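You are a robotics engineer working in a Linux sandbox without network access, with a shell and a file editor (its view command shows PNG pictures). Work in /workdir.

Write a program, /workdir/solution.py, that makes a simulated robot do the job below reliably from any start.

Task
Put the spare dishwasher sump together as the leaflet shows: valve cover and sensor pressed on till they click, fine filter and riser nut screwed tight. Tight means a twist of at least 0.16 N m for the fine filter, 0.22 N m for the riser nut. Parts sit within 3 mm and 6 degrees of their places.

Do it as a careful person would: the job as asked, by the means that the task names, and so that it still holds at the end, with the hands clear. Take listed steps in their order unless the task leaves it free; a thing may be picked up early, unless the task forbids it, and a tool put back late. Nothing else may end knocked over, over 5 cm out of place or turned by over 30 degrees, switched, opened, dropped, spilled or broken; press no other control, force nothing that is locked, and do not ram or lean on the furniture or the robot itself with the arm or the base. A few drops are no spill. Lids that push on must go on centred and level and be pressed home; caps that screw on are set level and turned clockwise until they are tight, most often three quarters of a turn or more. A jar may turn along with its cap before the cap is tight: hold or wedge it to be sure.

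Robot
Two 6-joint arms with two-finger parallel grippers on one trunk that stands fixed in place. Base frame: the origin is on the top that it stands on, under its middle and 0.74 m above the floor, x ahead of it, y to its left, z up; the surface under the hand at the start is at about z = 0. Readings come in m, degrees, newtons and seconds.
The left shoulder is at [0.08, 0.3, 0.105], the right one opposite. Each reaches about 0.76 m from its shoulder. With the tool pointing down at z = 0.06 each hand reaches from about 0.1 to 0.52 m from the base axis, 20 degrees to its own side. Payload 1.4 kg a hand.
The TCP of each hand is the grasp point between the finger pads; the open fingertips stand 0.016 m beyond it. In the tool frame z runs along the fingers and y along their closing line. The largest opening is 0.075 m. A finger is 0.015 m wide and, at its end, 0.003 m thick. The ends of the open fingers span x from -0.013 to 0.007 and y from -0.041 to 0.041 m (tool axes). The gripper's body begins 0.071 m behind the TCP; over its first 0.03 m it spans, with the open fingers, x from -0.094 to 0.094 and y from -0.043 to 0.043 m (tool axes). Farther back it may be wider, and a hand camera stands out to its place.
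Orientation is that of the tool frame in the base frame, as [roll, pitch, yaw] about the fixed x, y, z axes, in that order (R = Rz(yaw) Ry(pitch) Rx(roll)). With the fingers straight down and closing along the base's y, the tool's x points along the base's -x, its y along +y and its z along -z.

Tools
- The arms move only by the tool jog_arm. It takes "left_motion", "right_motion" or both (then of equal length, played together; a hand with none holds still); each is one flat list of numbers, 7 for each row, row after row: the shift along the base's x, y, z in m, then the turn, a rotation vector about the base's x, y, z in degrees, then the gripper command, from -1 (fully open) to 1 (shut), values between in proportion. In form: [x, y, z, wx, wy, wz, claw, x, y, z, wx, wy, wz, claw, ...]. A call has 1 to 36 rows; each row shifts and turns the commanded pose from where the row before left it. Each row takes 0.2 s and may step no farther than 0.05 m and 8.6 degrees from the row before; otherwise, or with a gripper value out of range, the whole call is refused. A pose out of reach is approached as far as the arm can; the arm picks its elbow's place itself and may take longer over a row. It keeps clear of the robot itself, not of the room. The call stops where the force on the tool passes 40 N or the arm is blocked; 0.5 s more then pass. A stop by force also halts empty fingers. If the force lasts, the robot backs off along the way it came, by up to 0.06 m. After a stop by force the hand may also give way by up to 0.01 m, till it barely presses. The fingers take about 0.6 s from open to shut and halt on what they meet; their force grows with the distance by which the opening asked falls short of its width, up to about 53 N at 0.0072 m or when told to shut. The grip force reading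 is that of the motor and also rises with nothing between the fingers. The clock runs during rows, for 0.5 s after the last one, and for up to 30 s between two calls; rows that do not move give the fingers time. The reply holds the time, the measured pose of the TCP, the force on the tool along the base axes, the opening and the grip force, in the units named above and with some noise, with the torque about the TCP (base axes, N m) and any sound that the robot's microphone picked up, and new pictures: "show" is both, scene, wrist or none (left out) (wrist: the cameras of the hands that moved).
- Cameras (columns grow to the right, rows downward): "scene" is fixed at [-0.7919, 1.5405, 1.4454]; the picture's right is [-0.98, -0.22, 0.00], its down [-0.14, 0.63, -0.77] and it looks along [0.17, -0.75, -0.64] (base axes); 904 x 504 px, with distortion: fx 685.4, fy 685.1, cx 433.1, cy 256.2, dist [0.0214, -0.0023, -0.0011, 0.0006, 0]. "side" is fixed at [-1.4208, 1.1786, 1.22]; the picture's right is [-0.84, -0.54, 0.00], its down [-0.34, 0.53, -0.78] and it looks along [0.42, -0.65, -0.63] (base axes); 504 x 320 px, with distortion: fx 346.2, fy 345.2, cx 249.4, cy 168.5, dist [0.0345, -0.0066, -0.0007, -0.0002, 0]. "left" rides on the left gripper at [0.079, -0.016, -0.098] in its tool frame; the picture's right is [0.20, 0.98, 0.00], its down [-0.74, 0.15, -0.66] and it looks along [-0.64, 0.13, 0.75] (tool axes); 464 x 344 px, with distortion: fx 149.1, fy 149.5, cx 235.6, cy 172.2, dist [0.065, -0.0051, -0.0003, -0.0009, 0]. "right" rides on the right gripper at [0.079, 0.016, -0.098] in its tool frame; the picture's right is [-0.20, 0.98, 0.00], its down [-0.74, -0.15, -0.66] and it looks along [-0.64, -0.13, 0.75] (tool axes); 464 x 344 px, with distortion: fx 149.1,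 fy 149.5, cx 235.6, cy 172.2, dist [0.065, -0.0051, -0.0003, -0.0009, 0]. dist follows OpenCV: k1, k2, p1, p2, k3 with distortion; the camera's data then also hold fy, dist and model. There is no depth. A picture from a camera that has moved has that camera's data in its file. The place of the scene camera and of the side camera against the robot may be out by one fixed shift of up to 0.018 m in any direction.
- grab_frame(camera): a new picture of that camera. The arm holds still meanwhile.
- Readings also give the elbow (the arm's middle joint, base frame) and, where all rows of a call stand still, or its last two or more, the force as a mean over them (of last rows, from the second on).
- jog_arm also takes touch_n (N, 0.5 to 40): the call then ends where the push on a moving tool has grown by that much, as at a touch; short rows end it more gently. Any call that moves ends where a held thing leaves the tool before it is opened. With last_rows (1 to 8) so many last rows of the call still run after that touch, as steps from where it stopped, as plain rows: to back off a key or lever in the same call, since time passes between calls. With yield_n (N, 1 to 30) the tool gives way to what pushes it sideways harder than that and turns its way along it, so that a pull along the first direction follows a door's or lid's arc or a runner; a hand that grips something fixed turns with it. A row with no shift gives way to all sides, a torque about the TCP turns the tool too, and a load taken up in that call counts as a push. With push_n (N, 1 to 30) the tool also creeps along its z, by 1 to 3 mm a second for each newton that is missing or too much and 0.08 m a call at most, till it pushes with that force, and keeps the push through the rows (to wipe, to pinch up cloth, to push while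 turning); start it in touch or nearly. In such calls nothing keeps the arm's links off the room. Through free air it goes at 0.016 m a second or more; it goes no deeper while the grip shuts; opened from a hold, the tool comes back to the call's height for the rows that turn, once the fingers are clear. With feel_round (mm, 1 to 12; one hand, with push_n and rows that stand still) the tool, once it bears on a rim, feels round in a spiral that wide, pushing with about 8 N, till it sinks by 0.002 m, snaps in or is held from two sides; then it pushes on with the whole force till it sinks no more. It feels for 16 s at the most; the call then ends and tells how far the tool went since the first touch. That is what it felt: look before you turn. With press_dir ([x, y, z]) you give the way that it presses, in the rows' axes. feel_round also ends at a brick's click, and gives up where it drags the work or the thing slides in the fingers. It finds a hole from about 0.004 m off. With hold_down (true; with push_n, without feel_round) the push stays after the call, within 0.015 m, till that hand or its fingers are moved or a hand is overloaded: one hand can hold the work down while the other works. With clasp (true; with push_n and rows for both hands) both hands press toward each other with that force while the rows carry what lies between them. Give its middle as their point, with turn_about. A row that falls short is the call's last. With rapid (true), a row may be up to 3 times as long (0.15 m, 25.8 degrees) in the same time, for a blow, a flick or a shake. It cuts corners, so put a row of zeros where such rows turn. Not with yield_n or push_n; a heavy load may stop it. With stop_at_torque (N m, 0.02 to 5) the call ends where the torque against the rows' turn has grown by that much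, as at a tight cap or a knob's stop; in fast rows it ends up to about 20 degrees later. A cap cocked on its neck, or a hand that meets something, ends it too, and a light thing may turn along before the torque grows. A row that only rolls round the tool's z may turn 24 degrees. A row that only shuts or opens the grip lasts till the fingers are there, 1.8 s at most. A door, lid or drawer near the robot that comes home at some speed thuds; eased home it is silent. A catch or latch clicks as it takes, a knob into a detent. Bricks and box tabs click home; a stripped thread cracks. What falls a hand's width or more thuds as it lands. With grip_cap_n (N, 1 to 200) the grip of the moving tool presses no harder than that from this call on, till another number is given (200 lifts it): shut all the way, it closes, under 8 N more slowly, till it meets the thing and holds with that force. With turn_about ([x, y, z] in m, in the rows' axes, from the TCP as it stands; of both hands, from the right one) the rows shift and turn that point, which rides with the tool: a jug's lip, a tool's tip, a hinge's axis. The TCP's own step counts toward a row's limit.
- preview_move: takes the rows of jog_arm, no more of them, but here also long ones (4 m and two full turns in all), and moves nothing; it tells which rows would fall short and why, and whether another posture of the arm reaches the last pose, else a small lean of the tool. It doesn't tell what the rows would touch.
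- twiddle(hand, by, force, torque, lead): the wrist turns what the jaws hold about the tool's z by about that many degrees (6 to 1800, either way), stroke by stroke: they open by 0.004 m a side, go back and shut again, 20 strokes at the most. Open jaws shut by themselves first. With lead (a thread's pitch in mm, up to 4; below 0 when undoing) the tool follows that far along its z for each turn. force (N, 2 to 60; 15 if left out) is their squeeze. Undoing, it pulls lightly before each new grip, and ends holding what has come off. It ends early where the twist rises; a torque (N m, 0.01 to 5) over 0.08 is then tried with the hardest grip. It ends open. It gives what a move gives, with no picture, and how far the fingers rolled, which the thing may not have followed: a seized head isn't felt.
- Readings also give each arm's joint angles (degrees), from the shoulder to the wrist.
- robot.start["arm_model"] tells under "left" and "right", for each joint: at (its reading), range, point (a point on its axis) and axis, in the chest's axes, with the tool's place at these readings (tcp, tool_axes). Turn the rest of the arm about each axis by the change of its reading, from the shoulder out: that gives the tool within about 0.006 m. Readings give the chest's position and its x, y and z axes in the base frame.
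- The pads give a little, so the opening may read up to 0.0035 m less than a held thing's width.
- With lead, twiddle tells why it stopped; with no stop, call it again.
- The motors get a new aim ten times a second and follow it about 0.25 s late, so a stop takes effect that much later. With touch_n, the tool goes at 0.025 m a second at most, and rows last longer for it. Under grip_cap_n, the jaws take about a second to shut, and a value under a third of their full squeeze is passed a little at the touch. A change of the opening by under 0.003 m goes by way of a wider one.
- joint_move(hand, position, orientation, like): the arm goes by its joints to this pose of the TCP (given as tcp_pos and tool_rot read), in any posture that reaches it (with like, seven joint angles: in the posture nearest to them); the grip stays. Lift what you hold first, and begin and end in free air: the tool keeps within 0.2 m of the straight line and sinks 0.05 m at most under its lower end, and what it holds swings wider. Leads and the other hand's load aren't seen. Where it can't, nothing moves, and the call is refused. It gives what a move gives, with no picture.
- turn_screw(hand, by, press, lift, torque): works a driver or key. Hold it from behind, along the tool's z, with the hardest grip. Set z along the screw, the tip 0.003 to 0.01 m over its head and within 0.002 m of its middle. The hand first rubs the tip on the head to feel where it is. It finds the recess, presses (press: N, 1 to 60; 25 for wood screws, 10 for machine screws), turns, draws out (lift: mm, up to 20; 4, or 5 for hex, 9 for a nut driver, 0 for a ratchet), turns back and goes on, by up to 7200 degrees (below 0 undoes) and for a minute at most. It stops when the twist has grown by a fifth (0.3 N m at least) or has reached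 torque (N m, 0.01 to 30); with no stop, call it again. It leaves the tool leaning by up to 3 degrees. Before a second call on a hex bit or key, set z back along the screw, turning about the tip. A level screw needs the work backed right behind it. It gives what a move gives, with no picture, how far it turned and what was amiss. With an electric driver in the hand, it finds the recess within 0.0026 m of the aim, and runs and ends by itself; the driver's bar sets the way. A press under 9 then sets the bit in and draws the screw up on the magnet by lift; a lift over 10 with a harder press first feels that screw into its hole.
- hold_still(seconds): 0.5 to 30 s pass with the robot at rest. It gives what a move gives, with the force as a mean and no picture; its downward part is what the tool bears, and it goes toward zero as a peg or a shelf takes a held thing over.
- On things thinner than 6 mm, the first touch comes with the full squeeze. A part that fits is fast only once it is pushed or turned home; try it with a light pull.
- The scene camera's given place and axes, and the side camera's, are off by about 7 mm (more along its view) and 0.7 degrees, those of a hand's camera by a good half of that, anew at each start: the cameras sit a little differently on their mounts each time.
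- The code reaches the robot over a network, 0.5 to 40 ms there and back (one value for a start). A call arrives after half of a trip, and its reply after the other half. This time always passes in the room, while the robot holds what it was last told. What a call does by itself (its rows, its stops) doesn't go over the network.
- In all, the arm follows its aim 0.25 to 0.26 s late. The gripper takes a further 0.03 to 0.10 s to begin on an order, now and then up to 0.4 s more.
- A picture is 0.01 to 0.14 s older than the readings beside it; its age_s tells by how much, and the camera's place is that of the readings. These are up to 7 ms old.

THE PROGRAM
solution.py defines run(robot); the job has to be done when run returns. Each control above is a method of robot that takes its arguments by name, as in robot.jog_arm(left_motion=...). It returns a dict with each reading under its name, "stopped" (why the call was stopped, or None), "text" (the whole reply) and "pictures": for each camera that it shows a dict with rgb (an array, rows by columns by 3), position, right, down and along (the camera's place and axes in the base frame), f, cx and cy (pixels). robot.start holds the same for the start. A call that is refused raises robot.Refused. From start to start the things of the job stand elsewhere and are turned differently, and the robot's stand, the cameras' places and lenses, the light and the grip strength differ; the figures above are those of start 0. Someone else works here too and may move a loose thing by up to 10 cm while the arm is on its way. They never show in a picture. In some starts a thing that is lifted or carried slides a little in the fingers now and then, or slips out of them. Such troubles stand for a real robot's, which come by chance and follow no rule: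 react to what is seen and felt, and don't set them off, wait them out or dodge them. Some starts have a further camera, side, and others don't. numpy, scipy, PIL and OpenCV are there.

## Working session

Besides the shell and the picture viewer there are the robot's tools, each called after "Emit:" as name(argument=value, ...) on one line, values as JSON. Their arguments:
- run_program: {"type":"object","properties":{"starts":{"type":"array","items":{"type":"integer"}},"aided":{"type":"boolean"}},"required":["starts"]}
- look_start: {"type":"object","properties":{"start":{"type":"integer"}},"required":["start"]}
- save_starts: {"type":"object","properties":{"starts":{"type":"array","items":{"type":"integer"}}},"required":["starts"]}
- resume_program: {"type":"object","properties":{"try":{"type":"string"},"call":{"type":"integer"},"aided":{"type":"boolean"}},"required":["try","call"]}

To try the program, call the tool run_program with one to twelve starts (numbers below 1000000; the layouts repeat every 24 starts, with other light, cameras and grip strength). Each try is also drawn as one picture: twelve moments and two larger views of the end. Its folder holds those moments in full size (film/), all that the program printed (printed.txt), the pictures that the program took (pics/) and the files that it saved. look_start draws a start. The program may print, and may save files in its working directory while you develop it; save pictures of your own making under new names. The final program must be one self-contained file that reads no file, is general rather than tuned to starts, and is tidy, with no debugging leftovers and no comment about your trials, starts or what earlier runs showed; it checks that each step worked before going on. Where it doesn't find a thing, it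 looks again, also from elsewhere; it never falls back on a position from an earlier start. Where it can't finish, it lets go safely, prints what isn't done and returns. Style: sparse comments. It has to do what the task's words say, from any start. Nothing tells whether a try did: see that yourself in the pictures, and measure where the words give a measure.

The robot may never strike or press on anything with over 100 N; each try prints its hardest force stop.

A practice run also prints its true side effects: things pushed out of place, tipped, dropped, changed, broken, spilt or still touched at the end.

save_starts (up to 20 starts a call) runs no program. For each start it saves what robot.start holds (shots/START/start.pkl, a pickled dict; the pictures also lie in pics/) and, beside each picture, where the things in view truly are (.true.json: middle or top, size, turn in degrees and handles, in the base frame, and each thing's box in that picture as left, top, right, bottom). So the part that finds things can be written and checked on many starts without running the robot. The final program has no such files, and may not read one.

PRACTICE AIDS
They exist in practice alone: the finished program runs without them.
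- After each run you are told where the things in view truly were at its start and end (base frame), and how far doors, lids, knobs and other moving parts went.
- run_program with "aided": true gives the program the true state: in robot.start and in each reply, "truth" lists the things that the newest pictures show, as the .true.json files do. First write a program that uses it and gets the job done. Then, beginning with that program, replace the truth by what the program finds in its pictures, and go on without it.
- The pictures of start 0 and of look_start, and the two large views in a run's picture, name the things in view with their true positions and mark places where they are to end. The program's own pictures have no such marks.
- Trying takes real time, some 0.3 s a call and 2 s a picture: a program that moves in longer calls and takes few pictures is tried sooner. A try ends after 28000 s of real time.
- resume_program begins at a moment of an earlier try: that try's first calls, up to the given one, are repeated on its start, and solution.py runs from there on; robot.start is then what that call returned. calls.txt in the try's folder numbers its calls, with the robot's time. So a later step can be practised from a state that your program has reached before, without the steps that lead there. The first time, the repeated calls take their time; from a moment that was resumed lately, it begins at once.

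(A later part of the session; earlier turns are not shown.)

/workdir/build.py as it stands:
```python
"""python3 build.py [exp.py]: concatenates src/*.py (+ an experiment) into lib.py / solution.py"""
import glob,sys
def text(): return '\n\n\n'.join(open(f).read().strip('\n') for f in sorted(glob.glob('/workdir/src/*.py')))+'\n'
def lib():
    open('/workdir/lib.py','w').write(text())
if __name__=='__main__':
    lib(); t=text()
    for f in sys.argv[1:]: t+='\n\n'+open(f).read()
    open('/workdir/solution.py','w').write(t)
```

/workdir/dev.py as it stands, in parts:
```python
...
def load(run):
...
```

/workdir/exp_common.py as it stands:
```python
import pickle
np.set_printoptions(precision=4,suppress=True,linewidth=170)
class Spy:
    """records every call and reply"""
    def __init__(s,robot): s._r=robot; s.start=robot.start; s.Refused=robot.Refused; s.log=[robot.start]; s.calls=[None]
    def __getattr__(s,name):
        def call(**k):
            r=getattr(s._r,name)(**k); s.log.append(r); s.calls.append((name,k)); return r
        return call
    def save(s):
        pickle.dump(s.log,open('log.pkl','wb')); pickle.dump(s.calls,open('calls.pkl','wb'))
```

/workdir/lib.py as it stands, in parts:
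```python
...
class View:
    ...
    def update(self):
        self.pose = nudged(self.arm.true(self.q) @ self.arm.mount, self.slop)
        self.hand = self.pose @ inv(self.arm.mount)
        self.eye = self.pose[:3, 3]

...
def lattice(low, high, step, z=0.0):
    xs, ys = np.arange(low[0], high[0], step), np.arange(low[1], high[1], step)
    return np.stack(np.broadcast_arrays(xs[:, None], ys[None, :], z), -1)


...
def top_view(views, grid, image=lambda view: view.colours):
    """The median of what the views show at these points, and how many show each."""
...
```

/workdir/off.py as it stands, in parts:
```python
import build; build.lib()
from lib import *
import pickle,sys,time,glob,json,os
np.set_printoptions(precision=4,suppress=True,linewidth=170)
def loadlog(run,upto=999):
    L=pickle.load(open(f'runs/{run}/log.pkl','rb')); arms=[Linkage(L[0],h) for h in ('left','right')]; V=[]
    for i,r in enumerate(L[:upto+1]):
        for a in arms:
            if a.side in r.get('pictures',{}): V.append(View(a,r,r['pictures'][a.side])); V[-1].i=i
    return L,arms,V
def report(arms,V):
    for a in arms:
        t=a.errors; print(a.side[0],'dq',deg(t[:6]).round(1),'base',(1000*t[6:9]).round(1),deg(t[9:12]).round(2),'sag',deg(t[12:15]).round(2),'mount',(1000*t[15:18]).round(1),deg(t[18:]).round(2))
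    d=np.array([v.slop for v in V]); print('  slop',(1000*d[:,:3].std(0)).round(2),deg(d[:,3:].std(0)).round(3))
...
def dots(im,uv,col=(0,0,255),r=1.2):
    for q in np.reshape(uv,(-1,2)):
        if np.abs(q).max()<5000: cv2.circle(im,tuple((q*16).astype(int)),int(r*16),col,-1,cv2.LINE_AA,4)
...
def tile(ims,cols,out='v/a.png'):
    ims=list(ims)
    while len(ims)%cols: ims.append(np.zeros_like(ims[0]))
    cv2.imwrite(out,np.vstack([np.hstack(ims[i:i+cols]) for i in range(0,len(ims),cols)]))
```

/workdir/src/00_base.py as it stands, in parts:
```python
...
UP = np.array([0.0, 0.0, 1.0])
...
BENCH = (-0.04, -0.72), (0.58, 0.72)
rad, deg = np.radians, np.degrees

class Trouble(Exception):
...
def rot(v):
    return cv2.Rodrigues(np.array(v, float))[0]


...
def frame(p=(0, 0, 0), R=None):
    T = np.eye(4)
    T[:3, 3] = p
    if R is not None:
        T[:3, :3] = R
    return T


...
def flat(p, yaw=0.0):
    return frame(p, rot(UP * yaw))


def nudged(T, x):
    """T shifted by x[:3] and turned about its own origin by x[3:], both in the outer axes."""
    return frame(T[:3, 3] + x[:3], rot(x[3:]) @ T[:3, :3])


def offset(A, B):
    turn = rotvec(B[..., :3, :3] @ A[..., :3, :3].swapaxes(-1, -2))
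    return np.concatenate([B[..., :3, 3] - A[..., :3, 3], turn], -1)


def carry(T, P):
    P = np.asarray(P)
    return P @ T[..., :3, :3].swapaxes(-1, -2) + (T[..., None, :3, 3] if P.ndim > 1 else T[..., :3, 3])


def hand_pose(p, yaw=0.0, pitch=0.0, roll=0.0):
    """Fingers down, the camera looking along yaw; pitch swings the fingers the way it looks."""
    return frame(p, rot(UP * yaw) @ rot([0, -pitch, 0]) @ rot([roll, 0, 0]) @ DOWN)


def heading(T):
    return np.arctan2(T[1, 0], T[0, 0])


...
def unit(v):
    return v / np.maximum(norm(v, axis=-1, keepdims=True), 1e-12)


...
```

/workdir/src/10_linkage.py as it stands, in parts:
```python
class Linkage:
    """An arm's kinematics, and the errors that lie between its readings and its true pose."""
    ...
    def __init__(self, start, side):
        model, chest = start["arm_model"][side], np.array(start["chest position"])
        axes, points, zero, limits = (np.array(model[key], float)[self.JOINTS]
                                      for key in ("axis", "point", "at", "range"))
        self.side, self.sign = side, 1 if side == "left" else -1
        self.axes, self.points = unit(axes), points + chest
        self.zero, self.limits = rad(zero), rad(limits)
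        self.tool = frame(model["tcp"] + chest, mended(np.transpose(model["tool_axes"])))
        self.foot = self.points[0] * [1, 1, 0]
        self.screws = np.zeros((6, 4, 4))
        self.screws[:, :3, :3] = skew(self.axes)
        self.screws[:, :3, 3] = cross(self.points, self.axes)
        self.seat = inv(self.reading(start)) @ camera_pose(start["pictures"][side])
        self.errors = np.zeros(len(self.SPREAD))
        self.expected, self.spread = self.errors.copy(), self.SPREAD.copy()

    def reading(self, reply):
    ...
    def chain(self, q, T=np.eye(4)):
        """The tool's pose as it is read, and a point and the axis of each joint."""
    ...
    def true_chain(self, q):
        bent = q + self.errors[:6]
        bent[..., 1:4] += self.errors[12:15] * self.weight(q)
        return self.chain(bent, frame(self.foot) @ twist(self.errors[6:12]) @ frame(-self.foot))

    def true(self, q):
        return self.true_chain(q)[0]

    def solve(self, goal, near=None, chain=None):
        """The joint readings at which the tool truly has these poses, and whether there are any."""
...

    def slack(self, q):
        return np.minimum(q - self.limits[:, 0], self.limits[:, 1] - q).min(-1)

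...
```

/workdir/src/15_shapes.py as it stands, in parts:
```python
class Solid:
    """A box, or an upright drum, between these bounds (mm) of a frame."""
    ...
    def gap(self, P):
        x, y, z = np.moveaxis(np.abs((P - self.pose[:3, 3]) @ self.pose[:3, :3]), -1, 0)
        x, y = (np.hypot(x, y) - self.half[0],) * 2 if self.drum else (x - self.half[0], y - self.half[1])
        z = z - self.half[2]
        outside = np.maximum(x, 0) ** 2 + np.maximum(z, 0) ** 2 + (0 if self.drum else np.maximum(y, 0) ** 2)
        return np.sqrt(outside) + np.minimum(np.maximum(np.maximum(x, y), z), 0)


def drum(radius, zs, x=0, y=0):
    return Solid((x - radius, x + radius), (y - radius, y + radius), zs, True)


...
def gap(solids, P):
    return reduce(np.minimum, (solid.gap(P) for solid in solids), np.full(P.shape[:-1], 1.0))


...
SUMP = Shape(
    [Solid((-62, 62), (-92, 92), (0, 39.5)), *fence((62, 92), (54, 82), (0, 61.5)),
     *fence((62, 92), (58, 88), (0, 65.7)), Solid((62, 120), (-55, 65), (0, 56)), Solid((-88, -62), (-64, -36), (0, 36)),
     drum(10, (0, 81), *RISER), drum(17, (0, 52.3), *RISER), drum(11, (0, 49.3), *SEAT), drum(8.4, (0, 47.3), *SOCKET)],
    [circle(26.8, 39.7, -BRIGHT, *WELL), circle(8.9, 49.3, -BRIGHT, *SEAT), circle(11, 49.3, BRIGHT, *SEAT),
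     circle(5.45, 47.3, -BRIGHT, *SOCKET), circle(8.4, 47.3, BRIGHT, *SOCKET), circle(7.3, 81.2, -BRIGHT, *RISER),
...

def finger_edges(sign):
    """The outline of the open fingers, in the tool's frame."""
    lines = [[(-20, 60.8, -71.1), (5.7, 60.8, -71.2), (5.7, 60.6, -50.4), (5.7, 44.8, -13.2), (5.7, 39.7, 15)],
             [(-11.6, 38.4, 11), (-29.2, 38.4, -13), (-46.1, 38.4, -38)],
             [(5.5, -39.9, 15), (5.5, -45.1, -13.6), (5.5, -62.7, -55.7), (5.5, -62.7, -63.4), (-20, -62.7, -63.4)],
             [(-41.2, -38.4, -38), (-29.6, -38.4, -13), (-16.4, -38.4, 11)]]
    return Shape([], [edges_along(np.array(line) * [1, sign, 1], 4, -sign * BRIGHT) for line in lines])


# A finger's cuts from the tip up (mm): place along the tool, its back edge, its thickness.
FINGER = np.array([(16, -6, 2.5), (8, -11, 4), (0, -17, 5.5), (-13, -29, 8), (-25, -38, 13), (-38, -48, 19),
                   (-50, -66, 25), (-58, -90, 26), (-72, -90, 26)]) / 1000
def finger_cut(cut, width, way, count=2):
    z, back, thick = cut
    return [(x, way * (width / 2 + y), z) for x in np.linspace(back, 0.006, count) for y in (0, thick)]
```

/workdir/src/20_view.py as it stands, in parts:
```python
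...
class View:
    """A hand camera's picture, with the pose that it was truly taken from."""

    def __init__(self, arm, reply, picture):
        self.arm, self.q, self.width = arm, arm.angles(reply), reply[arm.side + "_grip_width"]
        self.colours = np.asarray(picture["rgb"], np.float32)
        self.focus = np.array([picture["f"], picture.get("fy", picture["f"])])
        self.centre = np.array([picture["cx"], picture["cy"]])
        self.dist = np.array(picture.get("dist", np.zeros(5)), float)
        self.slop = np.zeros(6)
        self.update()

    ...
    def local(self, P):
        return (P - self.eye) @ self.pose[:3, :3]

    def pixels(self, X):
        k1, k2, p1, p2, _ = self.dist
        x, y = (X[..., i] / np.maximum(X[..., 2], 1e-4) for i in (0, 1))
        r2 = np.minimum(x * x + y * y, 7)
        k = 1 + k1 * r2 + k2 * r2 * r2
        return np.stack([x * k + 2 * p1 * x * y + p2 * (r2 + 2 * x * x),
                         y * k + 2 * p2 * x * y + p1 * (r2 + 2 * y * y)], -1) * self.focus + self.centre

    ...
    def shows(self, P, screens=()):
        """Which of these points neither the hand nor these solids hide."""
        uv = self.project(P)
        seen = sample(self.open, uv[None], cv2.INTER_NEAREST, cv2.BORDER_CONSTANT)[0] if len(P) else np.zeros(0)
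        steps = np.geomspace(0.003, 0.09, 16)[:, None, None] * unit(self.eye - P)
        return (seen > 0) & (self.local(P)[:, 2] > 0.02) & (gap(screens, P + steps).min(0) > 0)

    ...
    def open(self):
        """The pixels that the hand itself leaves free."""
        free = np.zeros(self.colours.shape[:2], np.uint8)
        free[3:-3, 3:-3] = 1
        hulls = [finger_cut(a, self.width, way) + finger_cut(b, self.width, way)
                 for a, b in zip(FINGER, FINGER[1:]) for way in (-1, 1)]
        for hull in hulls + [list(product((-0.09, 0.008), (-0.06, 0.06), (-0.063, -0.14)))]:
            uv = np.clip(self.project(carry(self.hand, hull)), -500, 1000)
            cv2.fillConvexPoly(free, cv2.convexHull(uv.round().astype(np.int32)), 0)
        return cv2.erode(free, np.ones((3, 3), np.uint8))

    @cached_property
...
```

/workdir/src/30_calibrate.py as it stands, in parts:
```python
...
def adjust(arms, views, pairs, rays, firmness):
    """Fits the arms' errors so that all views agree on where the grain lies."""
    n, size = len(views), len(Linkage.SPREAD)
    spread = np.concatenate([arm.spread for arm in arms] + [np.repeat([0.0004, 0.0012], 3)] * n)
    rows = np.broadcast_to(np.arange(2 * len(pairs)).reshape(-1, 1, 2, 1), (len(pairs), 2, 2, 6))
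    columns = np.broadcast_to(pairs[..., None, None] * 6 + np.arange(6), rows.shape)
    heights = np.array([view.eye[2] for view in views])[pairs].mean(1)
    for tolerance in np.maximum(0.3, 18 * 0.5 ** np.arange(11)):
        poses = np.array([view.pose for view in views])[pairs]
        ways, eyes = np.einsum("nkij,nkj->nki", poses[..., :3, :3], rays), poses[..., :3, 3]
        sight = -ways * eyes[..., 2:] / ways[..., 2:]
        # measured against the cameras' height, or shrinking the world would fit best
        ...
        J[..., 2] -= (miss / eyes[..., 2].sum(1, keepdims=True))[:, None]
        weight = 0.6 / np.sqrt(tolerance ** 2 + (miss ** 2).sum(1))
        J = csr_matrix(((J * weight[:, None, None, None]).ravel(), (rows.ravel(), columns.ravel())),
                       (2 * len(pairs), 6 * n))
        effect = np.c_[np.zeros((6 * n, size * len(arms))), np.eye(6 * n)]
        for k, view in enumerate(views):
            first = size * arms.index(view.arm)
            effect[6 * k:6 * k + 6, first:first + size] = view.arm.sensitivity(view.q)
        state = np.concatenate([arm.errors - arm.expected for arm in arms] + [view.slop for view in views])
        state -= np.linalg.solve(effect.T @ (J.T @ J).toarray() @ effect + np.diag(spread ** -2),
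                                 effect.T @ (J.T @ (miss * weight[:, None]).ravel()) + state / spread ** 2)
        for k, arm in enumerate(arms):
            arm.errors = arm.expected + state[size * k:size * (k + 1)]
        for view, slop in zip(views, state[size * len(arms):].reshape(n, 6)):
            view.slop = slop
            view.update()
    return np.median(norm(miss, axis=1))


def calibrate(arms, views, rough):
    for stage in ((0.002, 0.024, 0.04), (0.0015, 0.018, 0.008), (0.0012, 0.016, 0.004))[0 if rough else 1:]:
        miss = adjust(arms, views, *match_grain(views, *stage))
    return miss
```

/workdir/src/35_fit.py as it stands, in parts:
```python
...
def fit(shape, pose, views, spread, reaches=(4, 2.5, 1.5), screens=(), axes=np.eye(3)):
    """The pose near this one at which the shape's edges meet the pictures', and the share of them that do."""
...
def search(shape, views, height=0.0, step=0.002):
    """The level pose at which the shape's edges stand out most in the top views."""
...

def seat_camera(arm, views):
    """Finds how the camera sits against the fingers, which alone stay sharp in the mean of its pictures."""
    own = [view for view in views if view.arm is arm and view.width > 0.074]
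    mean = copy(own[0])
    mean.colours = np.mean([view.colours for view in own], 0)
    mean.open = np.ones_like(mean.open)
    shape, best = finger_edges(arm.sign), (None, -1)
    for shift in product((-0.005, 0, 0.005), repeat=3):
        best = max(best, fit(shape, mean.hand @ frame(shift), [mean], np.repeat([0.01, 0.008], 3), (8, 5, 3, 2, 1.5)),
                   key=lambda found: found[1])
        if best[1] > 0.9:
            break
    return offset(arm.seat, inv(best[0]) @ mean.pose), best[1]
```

```bash
cd /workdir && python3 - <<'EOF'
s=open('/workdir/src/35_fit.py').read()
i=s.index('def seat_camera'); dev=s[i:]; open('/workdir/src/35_fit.py','w').write(s[:i].rstrip()+'\n')
s=open('/workdir/src/15_shapes.py').read()
i=s.index('def finger_edges'); j=s.index("# A finger's cuts"); dev+='\n'+s[i:j]; open('/workdir/src/15_shapes.py','w').write(s[:i]+s[j:])
open('/workdir/outline_check.py','w').write('from lib import *\n'+dev)
s=open('/workdir/src/10_linkage.py').read()
s=s.replace("        self.expected, self.spread = self.errors.copy(), self.SPREAD.copy()\n","")
s=s.replace('''    def slack(self, q):''','''    def reach(self, goal, near=None):
        """Like solve, but the tool leans outward as far as the wrist's limit asks."""
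        goal = goal.copy()
        for _ in range(8):
            near, found = self.solve(goal, near)
            excess = np.clip(near[..., 3:4] - self.limits[3, 1] + rad(3), 0, 0.4)
            if excess.max() < 0.005:
                break
            lean = Rotation.from_rotvec(-0.6 * excess * self.chain(near)[2][..., 3, :])
            goal[..., :3, :3] = lean.as_matrix() @ goal[..., :3, :3]
        return near, found & (self.slack(near) > rad(1.5))

    def slack(self, q):''')
s+='''
    def body(self, q, width, load=None):
        """Balls that cover the links, the hand and what it holds: their middles and radii."""
        T, points, axes = self.true_chain(q)
        shares = np.linspace(0, 1, 5)[:, None]
        links = [points[..., j, None, :] * (1 - shares) + points[..., j + 1, None, :] * shares for j in (1, 2)]
        links.append(points[..., 4:5, :] + 0.025 * axes[..., 4:5, :])
        hand = [(x, y, -0.08, 0.022) for x in (-0.08, -0.044, -0.008) for y in (-0.04, 0, 0.04)]
        hand += [(-0.044, 0, z, 0.038) for z in (-0.115, -0.15, -0.19)]
        hand += [(*self.seat[:3, 3] + [0.005, 0, -0.006], 0.032), (0.03, 0, -0.117, 0.018)]
        hand += [(*p, 0) for cut in FINGER for way in (-1, 1) for p in finger_cut(cut, width, way, 3 + (cut[0] < -0.01))]
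        hand = np.array(hand if load is None else hand + list(load))
        return np.concatenate(links + [carry(T, hand[:, :3])], -2), np.r_[[0.048] * 11, hand[:, 3]]
'''
open('/workdir/src/10_linkage.py','w').write(s)
s=open('/workdir/src/30_calibrate.py').read()
s=s.replace("[arm.spread for arm in arms]","[Linkage.SPREAD] * len(arms)").replace("arm.errors - arm.expected for","arm.errors for").replace("arm.expected + state","state")
open('/workdir/src/30_calibrate.py','w').write(s)
s=open('/workdir/src/20_view.py').read()
s=s.replace('''    def __init__(self, arm, reply, picture):
        self.arm, self.q, self.width = arm, arm.angles(reply), reply[arm.side + "_grip_width"]
''','''    def __init__(self, arm, arms, reply):
        picture = reply["pictures"][arm.side]
        self.arm, self.q, self.width = arm, arm.angles(reply), reply[arm.side + "_grip_width"]
        self.others = [(other, other.angles(reply)) for other in arms if other is not arm]
''')
s=s.replace('''        return cv2.erode(free, np.ones((3, 3), np.uint8))
''','''        balls = [ball for arm, q in self.others for ball in zip(*arm.body(q, 0.075))]
        for middle, radius in balls + list(zip(*self.arm.body(self.q, self.width)))[:5]:
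            uv = self.local(middle + max(radius, 0.008) * SPHERE)
            uv = self.pixels(uv[uv[:, 2] > 0.01])
            if len(uv) > 2:
                cv2.fillConvexPoly(free, cv2.convexHull(np.clip(uv, -500, 1000).astype(np.int32)), 0)
        return cv2.erode(free, np.ones((3, 3), np.uint8))
''').replace("that the hand itself leaves free","that the robot itself leaves free").replace("neither the hand nor","neither the robot nor")
open('/workdir/src/20_view.py','w').write(s)
s=open('/workdir/src/00_base.py').read()
s=s.replace('rad, deg =','SPHERE = np.array([p / norm(p) for p in product((-1, 0, 1), repeat=3) if any(p)])\nrad, deg =')
open('/workdir/src/00_base.py','w').write(s)
s=open('/workdir/off.py').read().replace("View(a,r,r['pictures'][a.side])","View(a,arms,r)")
open('/workdir/off.py','w').write(s)
EOF
cat > src/40_robot.py <<'EOF'
OPEN = 0.075
CRUISE = 0.135


class Arm(Linkage):
    def __init__(self, start, side):
        super().__init__(start, side)
        self.opening, self.load = OPEN, None
        self.note(start)

    def note(self, reply):
        self.q, self.width = self.angles(reply), reply[self.side + "_grip_width"]
        self.force = np.array(reply[self.side + "_contact_force"])
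        self.torque = np.array(reply[self.side + "_wrist_torque"])

    @property
    def pose(self):
        return self.true(self.q)

    def line(self, goal, q=None):
        """Joint angles along the straight way to this pose."""
        q = self.q if q is None else q
        start = self.true(q)
        way = offset(start, goal)
        path = [q]
        for share in np.linspace(0, 1, 2 + int(max(norm(way[:3]) / 0.012, norm(way[3:]) / 0.15)))[1:]:
            q, found = self.reach(nudged(start, share * way), q)
            if not found:
                break
            path.append(q)
        return np.array(path)

    def pace(self, path, speed):
        """How many rows it takes up to each point of the path."""
        poses = self.chain(path)[0]
        steps = offset(poses[:-1], poses[1:])
        effort = np.maximum(norm(steps[:, :3], axis=1) / (0.2 * speed), norm(steps[:, 3:], axis=1) / rad(7.5))
        return np.r_[0, np.cumsum(effort + 1e-6)]

    def rows(self, path, speed, count=None):
        path = np.vstack([self.q, path])
        pace = self.pace(path, speed)
        count = count or int(pace[-1]) + 1
        steps = np.minimum(1, 0.3 + 0.35 * np.minimum(np.arange(count + 2), np.arange(count + 2)[::-1]))
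        steps = steps if count > 2 else np.ones(count)
        at = np.r_[0, np.cumsum(steps)] * pace[-1] / steps.sum()
        poses = self.chain(np.transpose([np.interp(at, pace, joint) for joint in path.T]))[0]
        moves = offset(poses[:-1], poses[1:])
        return np.c_[moves[:, :3], deg(moves[:, 3:]), np.full(len(moves), 1 - 2 * self.opening / OPEN)]

    def still(self, count=1):
        return np.tile([0, 0, 0, 0, 0, 0, 1 - 2 * self.opening / OPEN], (count, 1))


class Rig:
    """The two arms: moves that keep clear of what is known to stand about, and pictures."""

    def __init__(self, robot):
        self.robot, self.reply = robot, robot.start
        self.arms = [Arm(robot.start, side) for side in ("left", "right")]
        self.furniture = [drum(45, (0, 900))] + [Solid((20, 100), (-105, 105), (0, 8)).at(frame(arm.foot * [0, 1, 0]))
                                                 for arm in self.arms]

    def other(self, arm):
        return self.arms[arm is self.arms[0]]

    def jog(self, motions, **options):
        for first in range(0, max(map(len, motions.values())), 36):
            calls = {arm.side + "_motion": rows[first:first + 36].ravel().tolist() for arm, rows in motions.items()}
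            self.reply = self.robot.jog_arm(**calls, **options)
            for arm in self.arms:
                arm.note(self.reply)
            if self.reply["stopped"]:
                break
        return self.reply["stopped"]

    def follow(self, arm, path, speed=0.2, **options):
        return self.jog({arm: arm.rows(path, speed)}, **options)

    def snap(self, *arms):
        self.jog({arm: arm.still() for arm in arms}, show="wrist")
        return [View(arm, self.arms, self.reply) for arm in arms]

    def obstacles(self):
        return self.furniture

    def room(self, arm, q, solids, width=None, load=None, alone=False):
        """How far the arm stays from these solids, and from the robot itself."""
        middles, radii = arm.body(q, arm.width if width is None else width, load)
        hand = middles[..., 10:, :]
        gaps = gap(solids + [drum(55, (0, 150)).at(frame(a.foot)) for a in self.arms], hand) - radii[10:]
        near = norm(hand[..., :15, None, :] - middles[..., None, :5, :], axis=-1) - radii[10:25, None] - 0.04
        room = np.minimum(gaps.min(-1), near.min((-1, -2)))
        room = np.minimum(room, (gap(solids, middles[..., 2:10, :]) - radii[2:10]).min(-1))
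        if not alone:
            other = self.other(arm)
            balls, sizes = (a[:25] for a in other.body(other.q, other.width))
            near = norm(middles[..., :25, None, :] - balls, axis=-1) - radii[:25, None] - sizes - 0.01
            room = np.minimum(room, near.min((-1, -2)))
        return room

    def route(self, arm, goal):
        """Joint angles from here to the goal: straight if that is free, else up, across and down."""
        solids = self.obstacles()
        wanted = min(0.012, self.room(arm, np.array([arm.q, goal]), solids, load=arm.load).min() - 0.001)
        best = -1, None
        for height, tucked in ((0, 0), (CRUISE, 0), (CRUISE + 0.03, 0), (CRUISE + 0.03, 1), (CRUISE + 0.08, 1)):
            up, down = (arm.line(nudged(T, np.r_[UP * max(0, height - T[2, 3]), 0, 0, 0]), q)
                        for q in (arm.q, goal) for T in [arm.true(q)])
            stops = [up[-1], down[-1]]
            if tucked:
                stops[1:1] = [np.r_[q[0], rad([5, 80, 70, 90]), q[5]] for q in stops]
            across = np.vstack([np.linspace(a, b, 24) for a, b in zip(stops, stops[1:])])
            room = self.room(arm, across, solids, load=arm.load).min()
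            best = max(best, (room, np.vstack([up, across, down[::-1]])), key=lambda option: option[0])
            if room > (0.012 if height or norm(offset(arm.pose, arm.true(goal))[:3]) > 0.03 else wanted):
                break
        if best[0] < min(wanted, 0):
            raise Trouble(f"the {arm.side} arm finds no free way")
        return best[1]

    def travel(self, arm, goal):
        if self.follow(arm, self.route(arm, goal), 0.2 if arm.load is None else 0.13):
            raise Trouble(f"the {arm.side} arm met something on its way")

    def park(self, arm):
        spots = np.array([hand_pose(arm.foot + [0.17 * np.cos(a), 0.17 * np.sin(a), 0.2], a, 0.4)
                          for a in arm.sign * rad([30, 15, 0, -15, -30])])
        q, found = arm.reach(spots)
        goal = q[np.argmax(np.minimum(self.room(arm, q, self.obstacles()), 0.03) - ~found)]
        if np.abs(goal - arm.q).max() > 0.05:
            self.travel(arm, goal)

    def claim(self, arm, goal):
        """Takes the arm there, after the other has made way."""
        self.park(self.other(arm))
        self.travel(arm, goal)

    def viewpoints(self, point, arms=None, count=2, height=0.125):
        """Free postures from which the point shows well, from sides as different as can be."""
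        options = []
        for arm in arms or self.arms:
            goals = np.array([hand_pose((*point[:2] + ahead * np.array([np.cos(yaw), np.sin(yaw)]), height), yaw)
                              for yaw in rad(np.arange(0, 360, 20)) for ahead in (0.05, 0.0, -0.06, -0.13)])
            q, found = arm.reach(goals)
            found &= self.room(arm, q, self.obstacles(), OPEN, alone=True) > 0.012
            for angles, camera in zip(q[found], arm.true(q[found]) @ arm.mount):
                sight = point - camera[:3, 3]
                x, y, z = sight @ camera[:3, :3]
                if z > 0 and abs(x) < z and -0.9 * z < y < -0.15 * z:
                    options.append([norm(sight) + 0.1 * norm(camera[:2, 2]), unit(sight), arm, angles])
        chosen = []
        while options and len(chosen) < count:
            options.sort(key=lambda option: -option[0])
            _, sight, arm, angles = options.pop()
            chosen.append((arm, angles))
            for option in options:
                option[0] += 0.1 * max(0, 1 - norm(option[1] - sight) / 0.6)
        return chosen
EOF
cat > exp2.py <<'EOF'
SURVEY = [((0.3, 0.21, 0.135), -20, 0, 0), ((0.31, 0.2, 0.135), 70, 0, 0), ((0.22, 0.19, 0.15), 55, 0, 0), ((0.2, 0.3, 0.13), 0, 0, -28),
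          ((0.25, 0.17, 0.17), -35, 28, 0), ((0.2, 0.2, 0.125), -35, 0, 28), ((0.18, 0.15, 0.105), -55, 0, 0), ((0.22, 0.19, 0.15), -135, 0, 0), ((0.3, 0.2, 0.135), -110, -25, 0)]
def run(robot):
    robot=Spy(robot); rig=Rig(robot); views=[View(a,rig.arms,robot.start) for a in rig.arms]
    try:
        for (x,y,z),yaw,pitch,roll in SURVEY:
            paths={a:np.linspace(a.q,a.reach(hand_pose((x,a.sign*y,z),rad(a.sign*yaw),rad(pitch),rad(a.sign*roll)))[0],20) for a in rig.arms}
            n=max(int(a.pace(p,0.2)[-1])+1 for a,p in paths.items())
            if rig.jog({a:a.rows(p,0.2,n) for a,p in paths.items()}): print('stopped',x,y,z)
            views+=rig.snap(*rig.arms)
        calibrate(rig.arms,views,True)
        T=search(SUMP,views[4:],step=0.003); T,s=fit(SUMP,T,views[4:],[0.005,0.005,0.001,0.003,0.003,0.05])
        x,y=T[:2,3]
        rig.furniture+=[Solid((0,300),(-1500,1500),(0,1500)).at(flat((x+0.665,y,0),a)) for a in rad([45,-45])]
        rig.furniture+=[Solid((0,200),(-225,225),(-100,285)).at(frame((x+0.205,y,0),rot([0,rad(19),0]))),Solid((-2000,2000),(-2000,2000),(-100,0))]
        rig.furniture+=[Solid((20,500),(-520,520),(0,70)).at(frame((0,y,0)))]+[s.at(T) for s in SUMP.solids]
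        todo=[o for px,dy in ((0.14,-0.36),(0.36,-0.33),(0.15,-0.15),(0.38,-0.15),(x,0),(0.2,0.25),(0.36,0.25)) for o in rig.viewpoints(np.array([px,y+dy,0.01]))]
        for arm in rig.arms[::-1]:
            mine=[q for a,q in todo if a is arm]
            while mine:
                q=mine.pop(int(np.argmin([np.abs(q-arm.q).max() for q in mine]))); rig.claim(arm,q); views+=rig.snap(arm)
        print(T[:2,3],round(deg(heading(T)),1),round(s,2),len(views),[k for r in robot.log for k in r if 'reach' in k])
    finally: robot.save()
EOF
cat > fake.py <<'EOF'
"""kinematic stand-in for the robot, to catch plain bugs before a real try"""
from off import *
class Fake:
    class Refused(Exception): pass
    def __init__(s,n):
        s.start=pickle.load(open(f'shots/{n}/start.pkl','rb')); s.r=dict(s.start); s.A={h:Linkage(s.start,h) for h in ('left','right')}; s.q={h:a.angles(s.start) for h,a in s.A.items()}; s.path={h:[] for h in s.A}; s.t=0
    def jog_arm(s,**k):
        r=dict(s.r); r['pictures']=s.start['pictures']
        for h,a in s.A.items():
            rows=np.reshape(k.get(h+'_motion',[]),(-1,7)); T=a.chain(s.q[h])[0]; assert len(rows)<=36
            for row in rows:
                assert norm(row[:3])<=0.05 and norm(row[3:6])<=8.6,row
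                T=nudged(T,np.r_[row[:3],rad(row[3:6])]); s.q[h],ok=a.solve(T,s.q[h],a.chain); assert ok and a.slack(s.q[h])>0,(h,deg(s.q[h])); s.path[h].append(T[:3,3])
                r[h+'_grip_width']=(1-row[6])/2*0.075
            r[h+'_tcp_pos']=T[:3,3]; r[h+'_tool_rot']=Rotation.from_matrix(T[:3,:3]).as_euler('xyz',degrees=True); r[h+'_joint angles']=deg(np.insert(s.q[h],2,0)); n=len(rows) or locals().get('n',0)
        s.t+=0.5+0.2*n; r['t']=s.t; s.r=r; return r
EOF
python3 build.py exp_common.py exp2.py && python3 -c "
from fake import *
import solution as S
for n,(x,y) in ((0,(0.3,0.16)),(6,(0.28,-0.2)),(1,(0.247,0.2))):
    S.calibrate=lambda *a:0; S.search=lambda *a,**k:flat((x,y,0)); S.fit=lambda sh,T,*a:(T,1); S.Spy.save=lambda s:0
    f=Fake(n); t=time.time(); S.run(f); print(f.t,time.time()-t,[np.min(p,0) for p in f.path.values()],[np.max(p,0) for p in f.path.values()])
"
```

```text
[0.3  0.16] 0.0 1 34 []
92.80000000000004 1.5649521350860596 [array([ 0.15  , -0.1795,  0.105 ]), array([ 0.1413, -0.3848,  0.105 ])] [array([0.4708, 0.4341, 0.2   ]), array([0.385 , 0.1167, 0.2   ])]
[ 0.28 -0.2 ] 0.0 1 34 []
92.70000000000003 1.4064664840698242 [array([0.18 , 0.012, 0.105]), array([ 0.125 , -0.6492,  0.105 ])] [array([0.4038, 0.3441, 0.2237]), array([0.427 , 0.05  , 0.2381])]
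[0.247 0.2  ] 0.0 1 34 []
93.90000000000005 1.5643985271453857 [array([ 0.1274, -0.1603,  0.105 ]), array([ 0.15  , -0.3848,  0.105 ])] [array([0.4501, 0.4625, 0.238 ]), array([0.405 , 0.1679, 0.2   ])]
```

Emit:
run_program(starts=[24,26,30,33,38,41], aided=true)

```text
start 24: the program ran to its end; ended at 104 s after 48 calls; force stops 0; side effects: none; picture: runs/008_start24/film.png
truly, at the start (base frame, m): spare sump unit middle [0.319, 0.159, 0.041], turned -91.0 degrees; riser seal middle [0.207, 0.387, 0.016], turned -81.0 degrees; sieve plate middle [0.227, 0.458, 0.025], turned 161.0 degrees; coarse strainer middle [0.376, -0.162, 0.029], turned 140.0 degrees; valve cover middle [0.31, -0.104, 0.012], turned 136.0 degrees; water sensor middle [0.107, -0.017, 0.01], turned -61.0 degrees; fine filter middle [0.303, -0.259, 0.034], turned -104.0 degrees; riser nut middle [0.281, -0.165, 0.013], turned 38.0 degrees; red tea towel middle [0.35, -0.327, 0.02], its own corners [[0.226, -0.326, 0.001], [0.316, -0.373, 0.001], [0.474, -0.258, 0.001], [0.396, -0.364, 0.02]], 19% lying open; blue parts tray middle [0.284, 0.399, 0.008], turned -81.0 degrees; beige parts tray middle [0.309, -0.091, 0.007], turned -88.0 degrees; sump leaflet middle [0.61, 0.17, 0.133], turned -91.0 degrees; linen box middle [0.311, 0.156, -0.137], turned 0.0 degrees; green glass cloth middle [0.303, 0.647, 0.022], its own corners [[0.358, 0.699, 0.007], [0.318, 0.6, 0.001], [0.367, 0.617, 0.032], [0.238, 0.773, 0.001]], 25% lying open; new impeller middle [0.361, 0.316, -0.3], turned -90.0 degrees; axle cap middle [0.351, -0.222, -0.301], turned -90.0 degrees
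truly, at the end (base frame, m): spare sump unit middle [0.319, 0.159, 0.041], turned -91.0 degrees; valve ball middle [0.105, 0.045, 0.008], turned -162.0 degrees; riser seal middle [0.207, 0.387, 0.016], turned -81.0 degrees; sieve plate middle [0.227, 0.458, 0.025], turned 161.0 degrees; coarse strainer middle [0.376, -0.162, 0.029], turned 140.0 degrees; valve cover middle [0.31, -0.104, 0.012], turned 136.0 degrees; water sensor middle [0.107, -0.017, 0.01], turned -61.0 degrees; fine filter middle [0.303, -0.259, 0.034], turned -104.0 degrees; riser nut middle [0.281, -0.165, 0.013], turned 38.0 degrees; blue parts tray middle [0.284, 0.399, 0.008], turned -81.0 degrees; red tea towel middle [0.35, -0.327, 0.02], its own corners [[0.226, -0.326, 0.001], [0.316, -0.373, 0.001], [0.474, -0.258, 0.001], [0.396, -0.364, 0.02]], 19% lying open; green glass cloth middle [0.303, 0.647, 0.022], its own corners [[0.358, 0.699, 0.007], [0.318, 0.6, 0.001], [0.367, 0.617, 0.032], [0.238, 0.773, 0.001]], 25% lying open; beige parts tray middle [0.309, -0.091, 0.007], turned -88.0 degrees; linen box middle [0.311, 0.156, -0.137], turned 0.0 degrees; hub nut middle [0.203, 0.458, -0.3], turned -90.0 degrees
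[0.3034 0.159 ] -1.2 0.88 34 []

start 26: the program ran to its end; ended at 100 s after 48 calls; force stops 0; side effects: none; picture: runs/008_start26/film.png
truly, at the start (base frame, m): spare sump unit middle [0.295, 0.152, 0.041], turned -95.0 degrees; valve ball middle [0.442, -0.138, 0.008], turned 137.0 degrees; riser seal middle [0.195, 0.398, 0.016], turned -90.0 degrees; sieve plate middle [0.32, 0.49, 0.025], turned -146.0 degrees; coarse strainer middle [0.351, -0.259, 0.025], turned -27.0 degrees; valve cover middle [0.151, -0.032, 0.008], turned -59.0 degrees; fine filter middle [0.363, -0.027, 0.038], turned -90.0 degrees; riser nut middle [0.101, -0.131, 0.009], turned -39.0 degrees; red tea towel middle [0.348, -0.327, 0.024], its own corners [[0.224, -0.326, 0.001], [0.316, -0.374, 0.001], [0.489, -0.275, 0.001], [0.394, -0.366, 0.005]], 18% lying open; blue parts tray middle [0.273, 0.398, 0.008], turned -90.0 degrees; beige parts tray middle [0.301, -0.079, 0.007], turned -90.0 degrees; sump leaflet middle [0.586, 0.156, 0.133], turned -90.0 degrees; green glass cloth middle [0.303, 0.647, 0.022], its own corners [[0.358, 0.699, 0.007], [0.318, 0.6, 0.001], [0.367, 0.617, 0.032], [0.238, 0.773, 0.001]], 25% lying open; drain pump motor middle [0.361, 0.156, -0.271], turned -90.0 degrees; spares tray middle [0.361, 0.316, -0.306], turned -90.0 degrees; beige narrow tray middle [0.311, -0.184, -0.305], turned -90.0 degrees
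truly, at the end (base frame, m): spare sump unit middle [0.295, 0.152, 0.041], turned -95.0 degrees; valve ball middle [0.442, -0.138, 0.008], turned 137.0 degrees; riser seal middle [0.195, 0.398, 0.016], turned -90.0 degrees; sieve plate middle [0.32, 0.49, 0.025], turned -146.0 degrees; coarse strainer middle [0.351, -0.259, 0.025], turned -27.0 degrees; valve cover middle [0.151, -0.032, 0.008], turned -59.0 degrees; fine filter middle [0.363, -0.027, 0.038], turned -90.0 degrees; riser nut middle [0.101, -0.131, 0.009], turned -39.0 degrees; blue parts tray middle [0.273, 0.398, 0.008], turned -90.0 degrees; red tea towel middle [0.348, -0.327, 0.024], its own corners [[0.224, -0.326, 0.001], [0.316, -0.374, 0.001], [0.489, -0.275, 0.001], [0.394, -0.366, 0.005]], 18% lying open; green glass cloth middle [0.303, 0.647, 0.022], its own corners [[0.358, 0.699, 0.007], [0.318, 0.6, 0.001], [0.367, 0.617, 0.032], [0.238, 0.773, 0.001]], 25% lying open; beige parts tray middle [0.301, -0.079, 0.007], turned -90.0 degrees; sump leaflet middle [0.586, 0.156, 0.133], turned -90.0 degrees; hub seal middle [0.276, 0.46, -0.298], turned -90.0 degrees; hub nut middle [0.203, 0.458, -0.3], turned -90.0 degrees
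[0.2616 0.1632] -1.3 0.82 34 []

start 30: the program ran to its end; ended at 102 s after 48 calls; force stops 0; side effects: none; picture: runs/008_start30/film.png
truly, at the start (base frame, m): spare sump unit middle [0.295, -0.202, 0.041], turned -87.0 degrees; valve ball middle [0.096, -0.554, 0.008], turned 93.0 degrees; riser seal middle [0.223, 0.037, 0.016], turned -90.0 degrees; sieve plate middle [0.169, 0.111, 0.021], turned 63.0 degrees; coarse strainer middle [0.313, -0.582, 0.025], turned 27.0 degrees; valve cover middle [0.389, -0.615, 0.008], turned -107.0 degrees; water sensor middle [0.332, -0.445, 0.014], turned -37.0 degrees; fine filter middle [0.363, -0.381, 0.038], turned -90.0 degrees; riser nut middle [0.142, -0.429, 0.009], turned 138.0 degrees; green glass cloth middle [0.303, 0.293, 0.022], its own corners [[0.358, 0.345, 0.007], [0.318, 0.247, 0.001], [0.367, 0.264, 0.032], [0.238, 0.419, 0.001]], 25% lying open; beige parts tray middle [0.301, -0.433, 0.007], turned -90.0 degrees; blue parts tray middle [0.301, 0.037, 0.008], turned -90.0 degrees; red tea towel middle [0.35, -0.677, 0.021], its own corners [[0.225, -0.681, 0.001], [0.316, -0.727, 0.001], [0.49, -0.626, 0.001], [0.38, -0.723, 0.023]], 19% lying open
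truly, at the end (base frame, m): spare sump unit middle [0.295, -0.202, 0.041], turned -87.0 degrees; valve ball middle [0.096, -0.554, 0.008], turned 93.0 degrees; riser seal middle [0.223, 0.037, 0.016], turned -90.0 degrees; sieve plate middle [0.169, 0.111, 0.021], turned 63.0 degrees; coarse strainer middle [0.313, -0.582, 0.025], turned 27.0 degrees; valve cover middle [0.389, -0.615, 0.008], turned -107.0 degrees; water sensor middle [0.332, -0.445, 0.014], turned -37.0 degrees; fine filter middle [0.363, -0.381, 0.038], turned -90.0 degrees; riser nut middle [0.142, -0.429, 0.009], turned 138.0 degrees; blue parts tray middle [0.301, 0.037, 0.008], turned -90.0 degrees; beige parts tray middle [0.301, -0.433, 0.007], turned -90.0 degrees; green glass cloth middle [0.303, 0.293, 0.022], its own corners [[0.358, 0.345, 0.007], [0.318, 0.247, 0.001], [0.367, 0.264, 0.032], [0.238, 0.419, 0.001]], 25% lying open; sump leaflet middle [0.586, -0.198, 0.133], turned -90.0 degrees; red tea towel middle [0.35, -0.677, 0.021], its own corners [[0.225, -0.681, 0.001], [0.316, -0.727, 0.001], [0.49, -0.626, 0.001], [0.38, -0.723, 0.023]], 19% lying open
[ 0.2872 -0.1987] 3.9 0.93 34 []

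start 33: the program ran to its end; ended at 100 s after 48 calls; force stops 0; side effects: none; picture: runs/008_start33/film.png
truly, at the start (base frame, m): spare sump unit middle [0.352, 0.191, 0.041], turned -90.0 degrees; valve ball middle [0.2, 0.089, 0.008], turned -28.0 degrees; riser seal middle [0.259, 0.426, 0.016], turned -90.0 degrees; sieve plate middle [0.305, 0.5, 0.026], turned -40.0 degrees; coarse strainer middle [0.344, -0.097, 0.029], turned 139.0 degrees; valve cover middle [0.382, -0.024, 0.012], turned 175.0 degrees; water sensor middle [0.182, -0.042, 0.01], turned 100.0 degrees; fine filter middle [0.338, -0.228, 0.034], turned -94.0 degrees; riser nut middle [0.165, -0.126, 0.009], turned 30.0 degrees; red tea towel middle [0.387, -0.291, 0.023], its own corners [[0.265, -0.292, 0.001], [0.341, -0.338, 0.001], [0.504, -0.224, 0.001], [0.426, -0.343, 0.012]], 18% lying open; blue parts tray middle [0.337, 0.426, 0.008], turned -90.0 degrees; beige parts tray middle [0.337, -0.044, 0.007], turned -90.0 degrees; sump leaflet middle [0.621, 0.191, 0.133], turned -90.0 degrees; green glass cloth middle [0.339, 0.682, 0.022], its own corners [[0.393, 0.734, 0.007], [0.354, 0.636, 0.001], [0.402, 0.653, 0.032], [0.273, 0.808, 0.001]], 25% lying open; beige narrow tray middle [0.346, -0.149, -0.305], turned -90.0 degrees
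truly, at the end (base frame, m): spare sump unit middle [0.352, 0.191, 0.041], turned -90.0 degrees; riser seal middle [0.259, 0.426, 0.016], turned -90.0 degrees; sieve plate middle [0.305, 0.5, 0.026], turned -40.0 degrees; coarse strainer middle [0.344, -0.097, 0.029], turned 139.0 degrees; valve cover middle [0.382, -0.024, 0.012], turned 175.0 degrees; water sensor middle [0.182, -0.042, 0.01], turned 100.0 degrees; fine filter middle [0.338, -0.228, 0.034], turned -94.0 degrees; riser nut middle [0.165, -0.126, 0.009], turned 30.0 degrees; blue parts tray middle [0.337, 0.426, 0.008], turned -90.0 degrees; red tea towel middle [0.387, -0.291, 0.023], its own corners [[0.265, -0.292, 0.001], [0.341, -0.338, 0.001], [0.504, -0.224, 0.001], [0.426, -0.343, 0.012]], 18% lying open; sump leaflet middle [0.621, 0.191, 0.133], turned -90.0 degrees; beige parts tray middle [0.337, -0.044, 0.007], turned -90.0 degrees; spare spray arm middle [0.216, 0.191, -0.286], turned -90.0 degrees
[0.331  0.1914] -0.2 0.81 34 []

start 38: the program ran to its end; ended at 100 s after 48 calls; force stops 0; side effects: none; picture: runs/008_start38/film.png
truly, at the start (base frame, m): spare sump unit middle [0.323, 0.159, 0.041], turned -95.0 degrees; valve ball middle [0.421, -0.111, 0.008], turned 7.0 degrees; riser seal middle [0.2, 0.375, 0.016], turned -78.0 degrees; sieve plate middle [0.363, 0.466, 0.025], turned -151.0 degrees; coarse strainer middle [0.109, 0.006, 0.025], turned -92.0 degrees; valve cover middle [0.436, -0.206, 0.008], turned 169.0 degrees; water sensor middle [0.442, -0.032, 0.008], turned 88.0 degrees; fine filter middle [0.165, -0.106, 0.034], turned -57.0 degrees; riser nut middle [0.305, -0.251, 0.009], turned -63.0 degrees; red tea towel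 middle [0.35, -0.323, 0.021], its own corners [[0.224, -0.327, 0.001], [0.316, -0.373, 0.001], [0.482, -0.266, 0.001], [0.378, -0.37, 0.025]], 19% lying open; blue parts tray middle [0.277, 0.392, 0.008], turned -78.0 degrees; beige parts tray middle [0.301, -0.079, 0.007], turned -90.0 degrees; sump leaflet middle [0.604, 0.172, 0.133], turned -93.0 degrees; linen box middle [0.311, 0.156, -0.137], turned 0.0 degrees; green glass cloth middle [0.303, 0.647, 0.022], its own corners [[0.358, 0.699, 0.007], [0.318, 0.6, 0.001], [0.367, 0.617, 0.032], [0.238, 0.773, 0.001]], 25% lying open; drain pump motor middle [0.361, 0.156, -0.271], turned -90.0 degrees
truly, at the end (base frame, m): spare sump unit middle [0.323, 0.159, 0.041], turned -95.0 degrees; valve ball middle [0.421, -0.111, 0.008], turned 7.0 degrees; riser seal middle [0.2, 0.375, 0.016], turned -78.0 degrees; sieve plate middle [0.363, 0.466, 0.025], turned -151.0 degrees; coarse strainer middle [0.109, 0.006, 0.025], turned -92.0 degrees; valve cover middle [0.436, -0.206, 0.008], turned 169.0 degrees; water sensor middle [0.442, -0.032, 0.008], turned 88.0 degrees; fine filter middle [0.165, -0.106, 0.034], turned -57.0 degrees; riser nut middle [0.305, -0.251, 0.009], turned -63.0 degrees; blue parts tray middle [0.277, 0.392, 0.008], turned -78.0 degrees; red tea towel middle [0.35, -0.323, 0.021], its own corners [[0.224, -0.327, 0.001], [0.316, -0.373, 0.001], [0.482, -0.266, 0.001], [0.378, -0.37, 0.025]], 19% lying open; green glass cloth middle [0.303, 0.647, 0.022], its own corners [[0.358, 0.699, 0.007], [0.318, 0.6, 0.001], [0.367, 0.617, 0.032], [0.238, 0.773, 0.001]], 25% lying open; beige parts tray middle [0.301, -0.079, 0.007], turned -90.0 degrees; linen box middle [0.311, 0.156, -0.137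], turned 0.0 degrees; hub nut middle [0.203, 0.458, -0.3], turned -90.0 degrees; bearing bush middle [0.206, 0.534, -0.303], turned -90.0 degrees
[0.3036 0.17  ] -3.7 0.92 34 []

start 41: the program ran to its end; ended at 117 s after 48 calls; force stops 0; side effects: none; picture: runs/008_start41/film.png
truly, at the start (base frame, m): spare sump unit middle [0.316, -0.127, 0.041], turned -90.0 degrees; valve ball middle [0.312, -0.5, 0.008], turned -87.0 degrees; riser seal middle [0.211, 0.099, 0.016], turned -84.0 degrees; sieve plate middle [0.388, 0.148, 0.024], turned -127.0 degrees; coarse strainer middle [0.363, -0.537, 0.025], turned 157.0 degrees; valve cover middle [0.276, -0.343, 0.012], turned -144.0 degrees; water sensor middle [0.316, -0.392, 0.014], turned 151.0 degrees; fine filter middle [0.183, -0.537, 0.034], turned -21.0 degrees; riser nut middle [0.143, -0.41, 0.009], turned -64.0 degrees; red tea towel middle [0.346, -0.606, 0.022], its own corners [[0.225, -0.609, 0.001], [0.316, -0.656, 0.001], [0.475, -0.541, 0.001], [0.385, -0.651, 0.018]], 18% lying open; blue parts tray middle [0.289, 0.107, 0.008], turned -84.0 degrees; green glass cloth middle [0.303, 0.364, 0.022], its own corners [[0.358, 0.416, 0.007], [0.318, 0.318, 0.001], [0.367, 0.334, 0.032], [0.238, 0.49, 0.001]], 25% lying open; beige parts tray middle [0.301, -0.374, 0.007], turned -91.0 degrees; sump leaflet middle [0.586, -0.127, 0.133], turned -90.0 degrees; grey narrow tray middle [0.311, 0.213, -0.305], turned -90.0 degrees
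truly, at the end (base frame, m): spare sump unit middle [0.316, -0.127, 0.041], turned -90.0 degrees; valve ball middle [0.312, -0.5, 0.008], turned -87.0 degrees; riser seal middle [0.211, 0.099, 0.016], turned -84.0 degrees; sieve plate middle [0.388, 0.148, 0.024], turned -127.0 degrees; coarse strainer middle [0.363, -0.537, 0.025], turned 157.0 degrees; valve cover middle [0.276, -0.343, 0.012], turned -144.0 degrees; water sensor middle [0.316, -0.392, 0.014], turned 151.0 degrees; fine filter middle [0.183, -0.537, 0.034], turned -21.0 degrees; riser nut middle [0.143, -0.41, 0.009], turned -64.0 degrees; beige parts tray middle [0.301, -0.374, 0.007], turned -91.0 degrees; blue parts tray middle [0.289, 0.107, 0.008], turned -84.0 degrees; sump leaflet middle [0.586, -0.127, 0.133], turned -90.0 degrees; red tea towel middle [0.346, -0.606, 0.022], its own corners [[0.225, -0.609, 0.001], [0.316, -0.656, 0.001], [0.475, -0.541, 0.001], [0.385, -0.651, 0.018]], 18% lying open
[ 0.301  -0.1288] -0.4 0.83 34 []
```

```bash
cd /workdir && cat >> off.py <<'EOF'
def truth(L,upto=None):
    D={}
    for r in L[:upto]:
        for t in r.get('truth',[]): D[t['name']]=t
    return D
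def cal(run):
    f=f'runs/{run}/cal.pkl'; L,arms,V=loadlog(run)
    if not os.path.exists(f):
        calibrate(arms,V[:20],True)
        for v in V: v.update()
        calibrate(arms,V[:40],False); pickle.dump(([a.errors for a in arms],[v.slop for v in V]),open(f,'wb'))
    E,S=pickle.load(open(f,'rb'))
    for a,e in zip(arms,E): a.errors=e
    for v,s in zip(V,S): v.slop=s; v.update()
    return L,arms,V
EOF
python3 -c "
from off import *
ims=[]
for run in ('008_start26','008_start30'):
    L,arms,V=cal(run); report(arms,V); g=lattice((0,-0.72),(0.58,0.72),0.001,0.012)[::-1,::-1]
    im=np.ascontiguousarray((255*(top_view(V,g)[0][...,::-1].clip(0,255)/255)**0.75).astype(np.uint8))
    for n,t in truth(L).items():
        if t['centre'][2]>0: dots(im,np.array([(g[0,0,1]-t['centre'][1])*1000,(g[0,0,0]-t['centre'][0])*1000]),(255,0,255),3)
    ims.append(im); print([ (r['t'],t['centre']) for r in L for t in r.get('truth',[]) if 'sump unit' in t['name']][::8])
tile(ims,1)
"
```

```text
l dq [-3.2  0.2  0.8  5.  -0.7  2.6] base [ 2.1  1.4 -3.5] [ 0.12 -0.76  0.13] sag [0.05 0.04 0.62] mount [-0.   1.6  1.6] [-0.1  -0.18 -0.04]
r dq [ 3.2  0.   0.2 -3.2  0.8  0.3] base [-2.1 -1.4 -0.6] [-0.05 -0.76  0.13] sag [ 0.06 -0.    0.36] mount [-0.6 -4.9 -3.1] [-0.35  0.06  0.05]
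  slop [0.42 0.36 0.3 ] [0.073 0.064 0.104]
[(0.0, [0.295, 0.152, 0.041]), (12.4, [0.295, 0.152, 0.041]), (24.9, [0.295, 0.152, 0.041]), (54.4, [0.295, 0.152, 0.041]), (69.4, [0.295, 0.152, 0.041]), (82.6, [0.295, 0.152, 0.041]), (99.7, [0.295, 0.152, 0.041])]
l dq [-1.2 -0.   0.3 -0.9  0.3 -1.4] base [-0.6 -1.7 -2.6] [ 0.1  -0.99  0.05] sag [0.06 0.07 0.34] mount [ 0.9 -1.4 -6. ] [0.18 0.06 0.03]
r dq [ 1.9  0.2 -0.  -3.6  2.5  1.2] base [ 0.6  1.7 -0.6] [ 0.13 -0.86  0.08] sag [0.05 0.09 0.3 ] mount [ 5.1  1.8 -5.3] [ 0.38 -0.54 -0.  ]
  slop [0.29 0.27 0.31] [0.079 0.056 0.125]
[(0.0, [0.295, -0.202, 0.041]), (13.6, [0.295, -0.202, 0.041]), (26.2, [0.295, -0.202, 0.041]), (55.2, [0.295, -0.202, 0.041]), (69.8, [0.295, -0.202, 0.041]), (85.0, [0.295, -0.202, 0.041]), (102.0, [0.295, -0.202, 0.041])]
```

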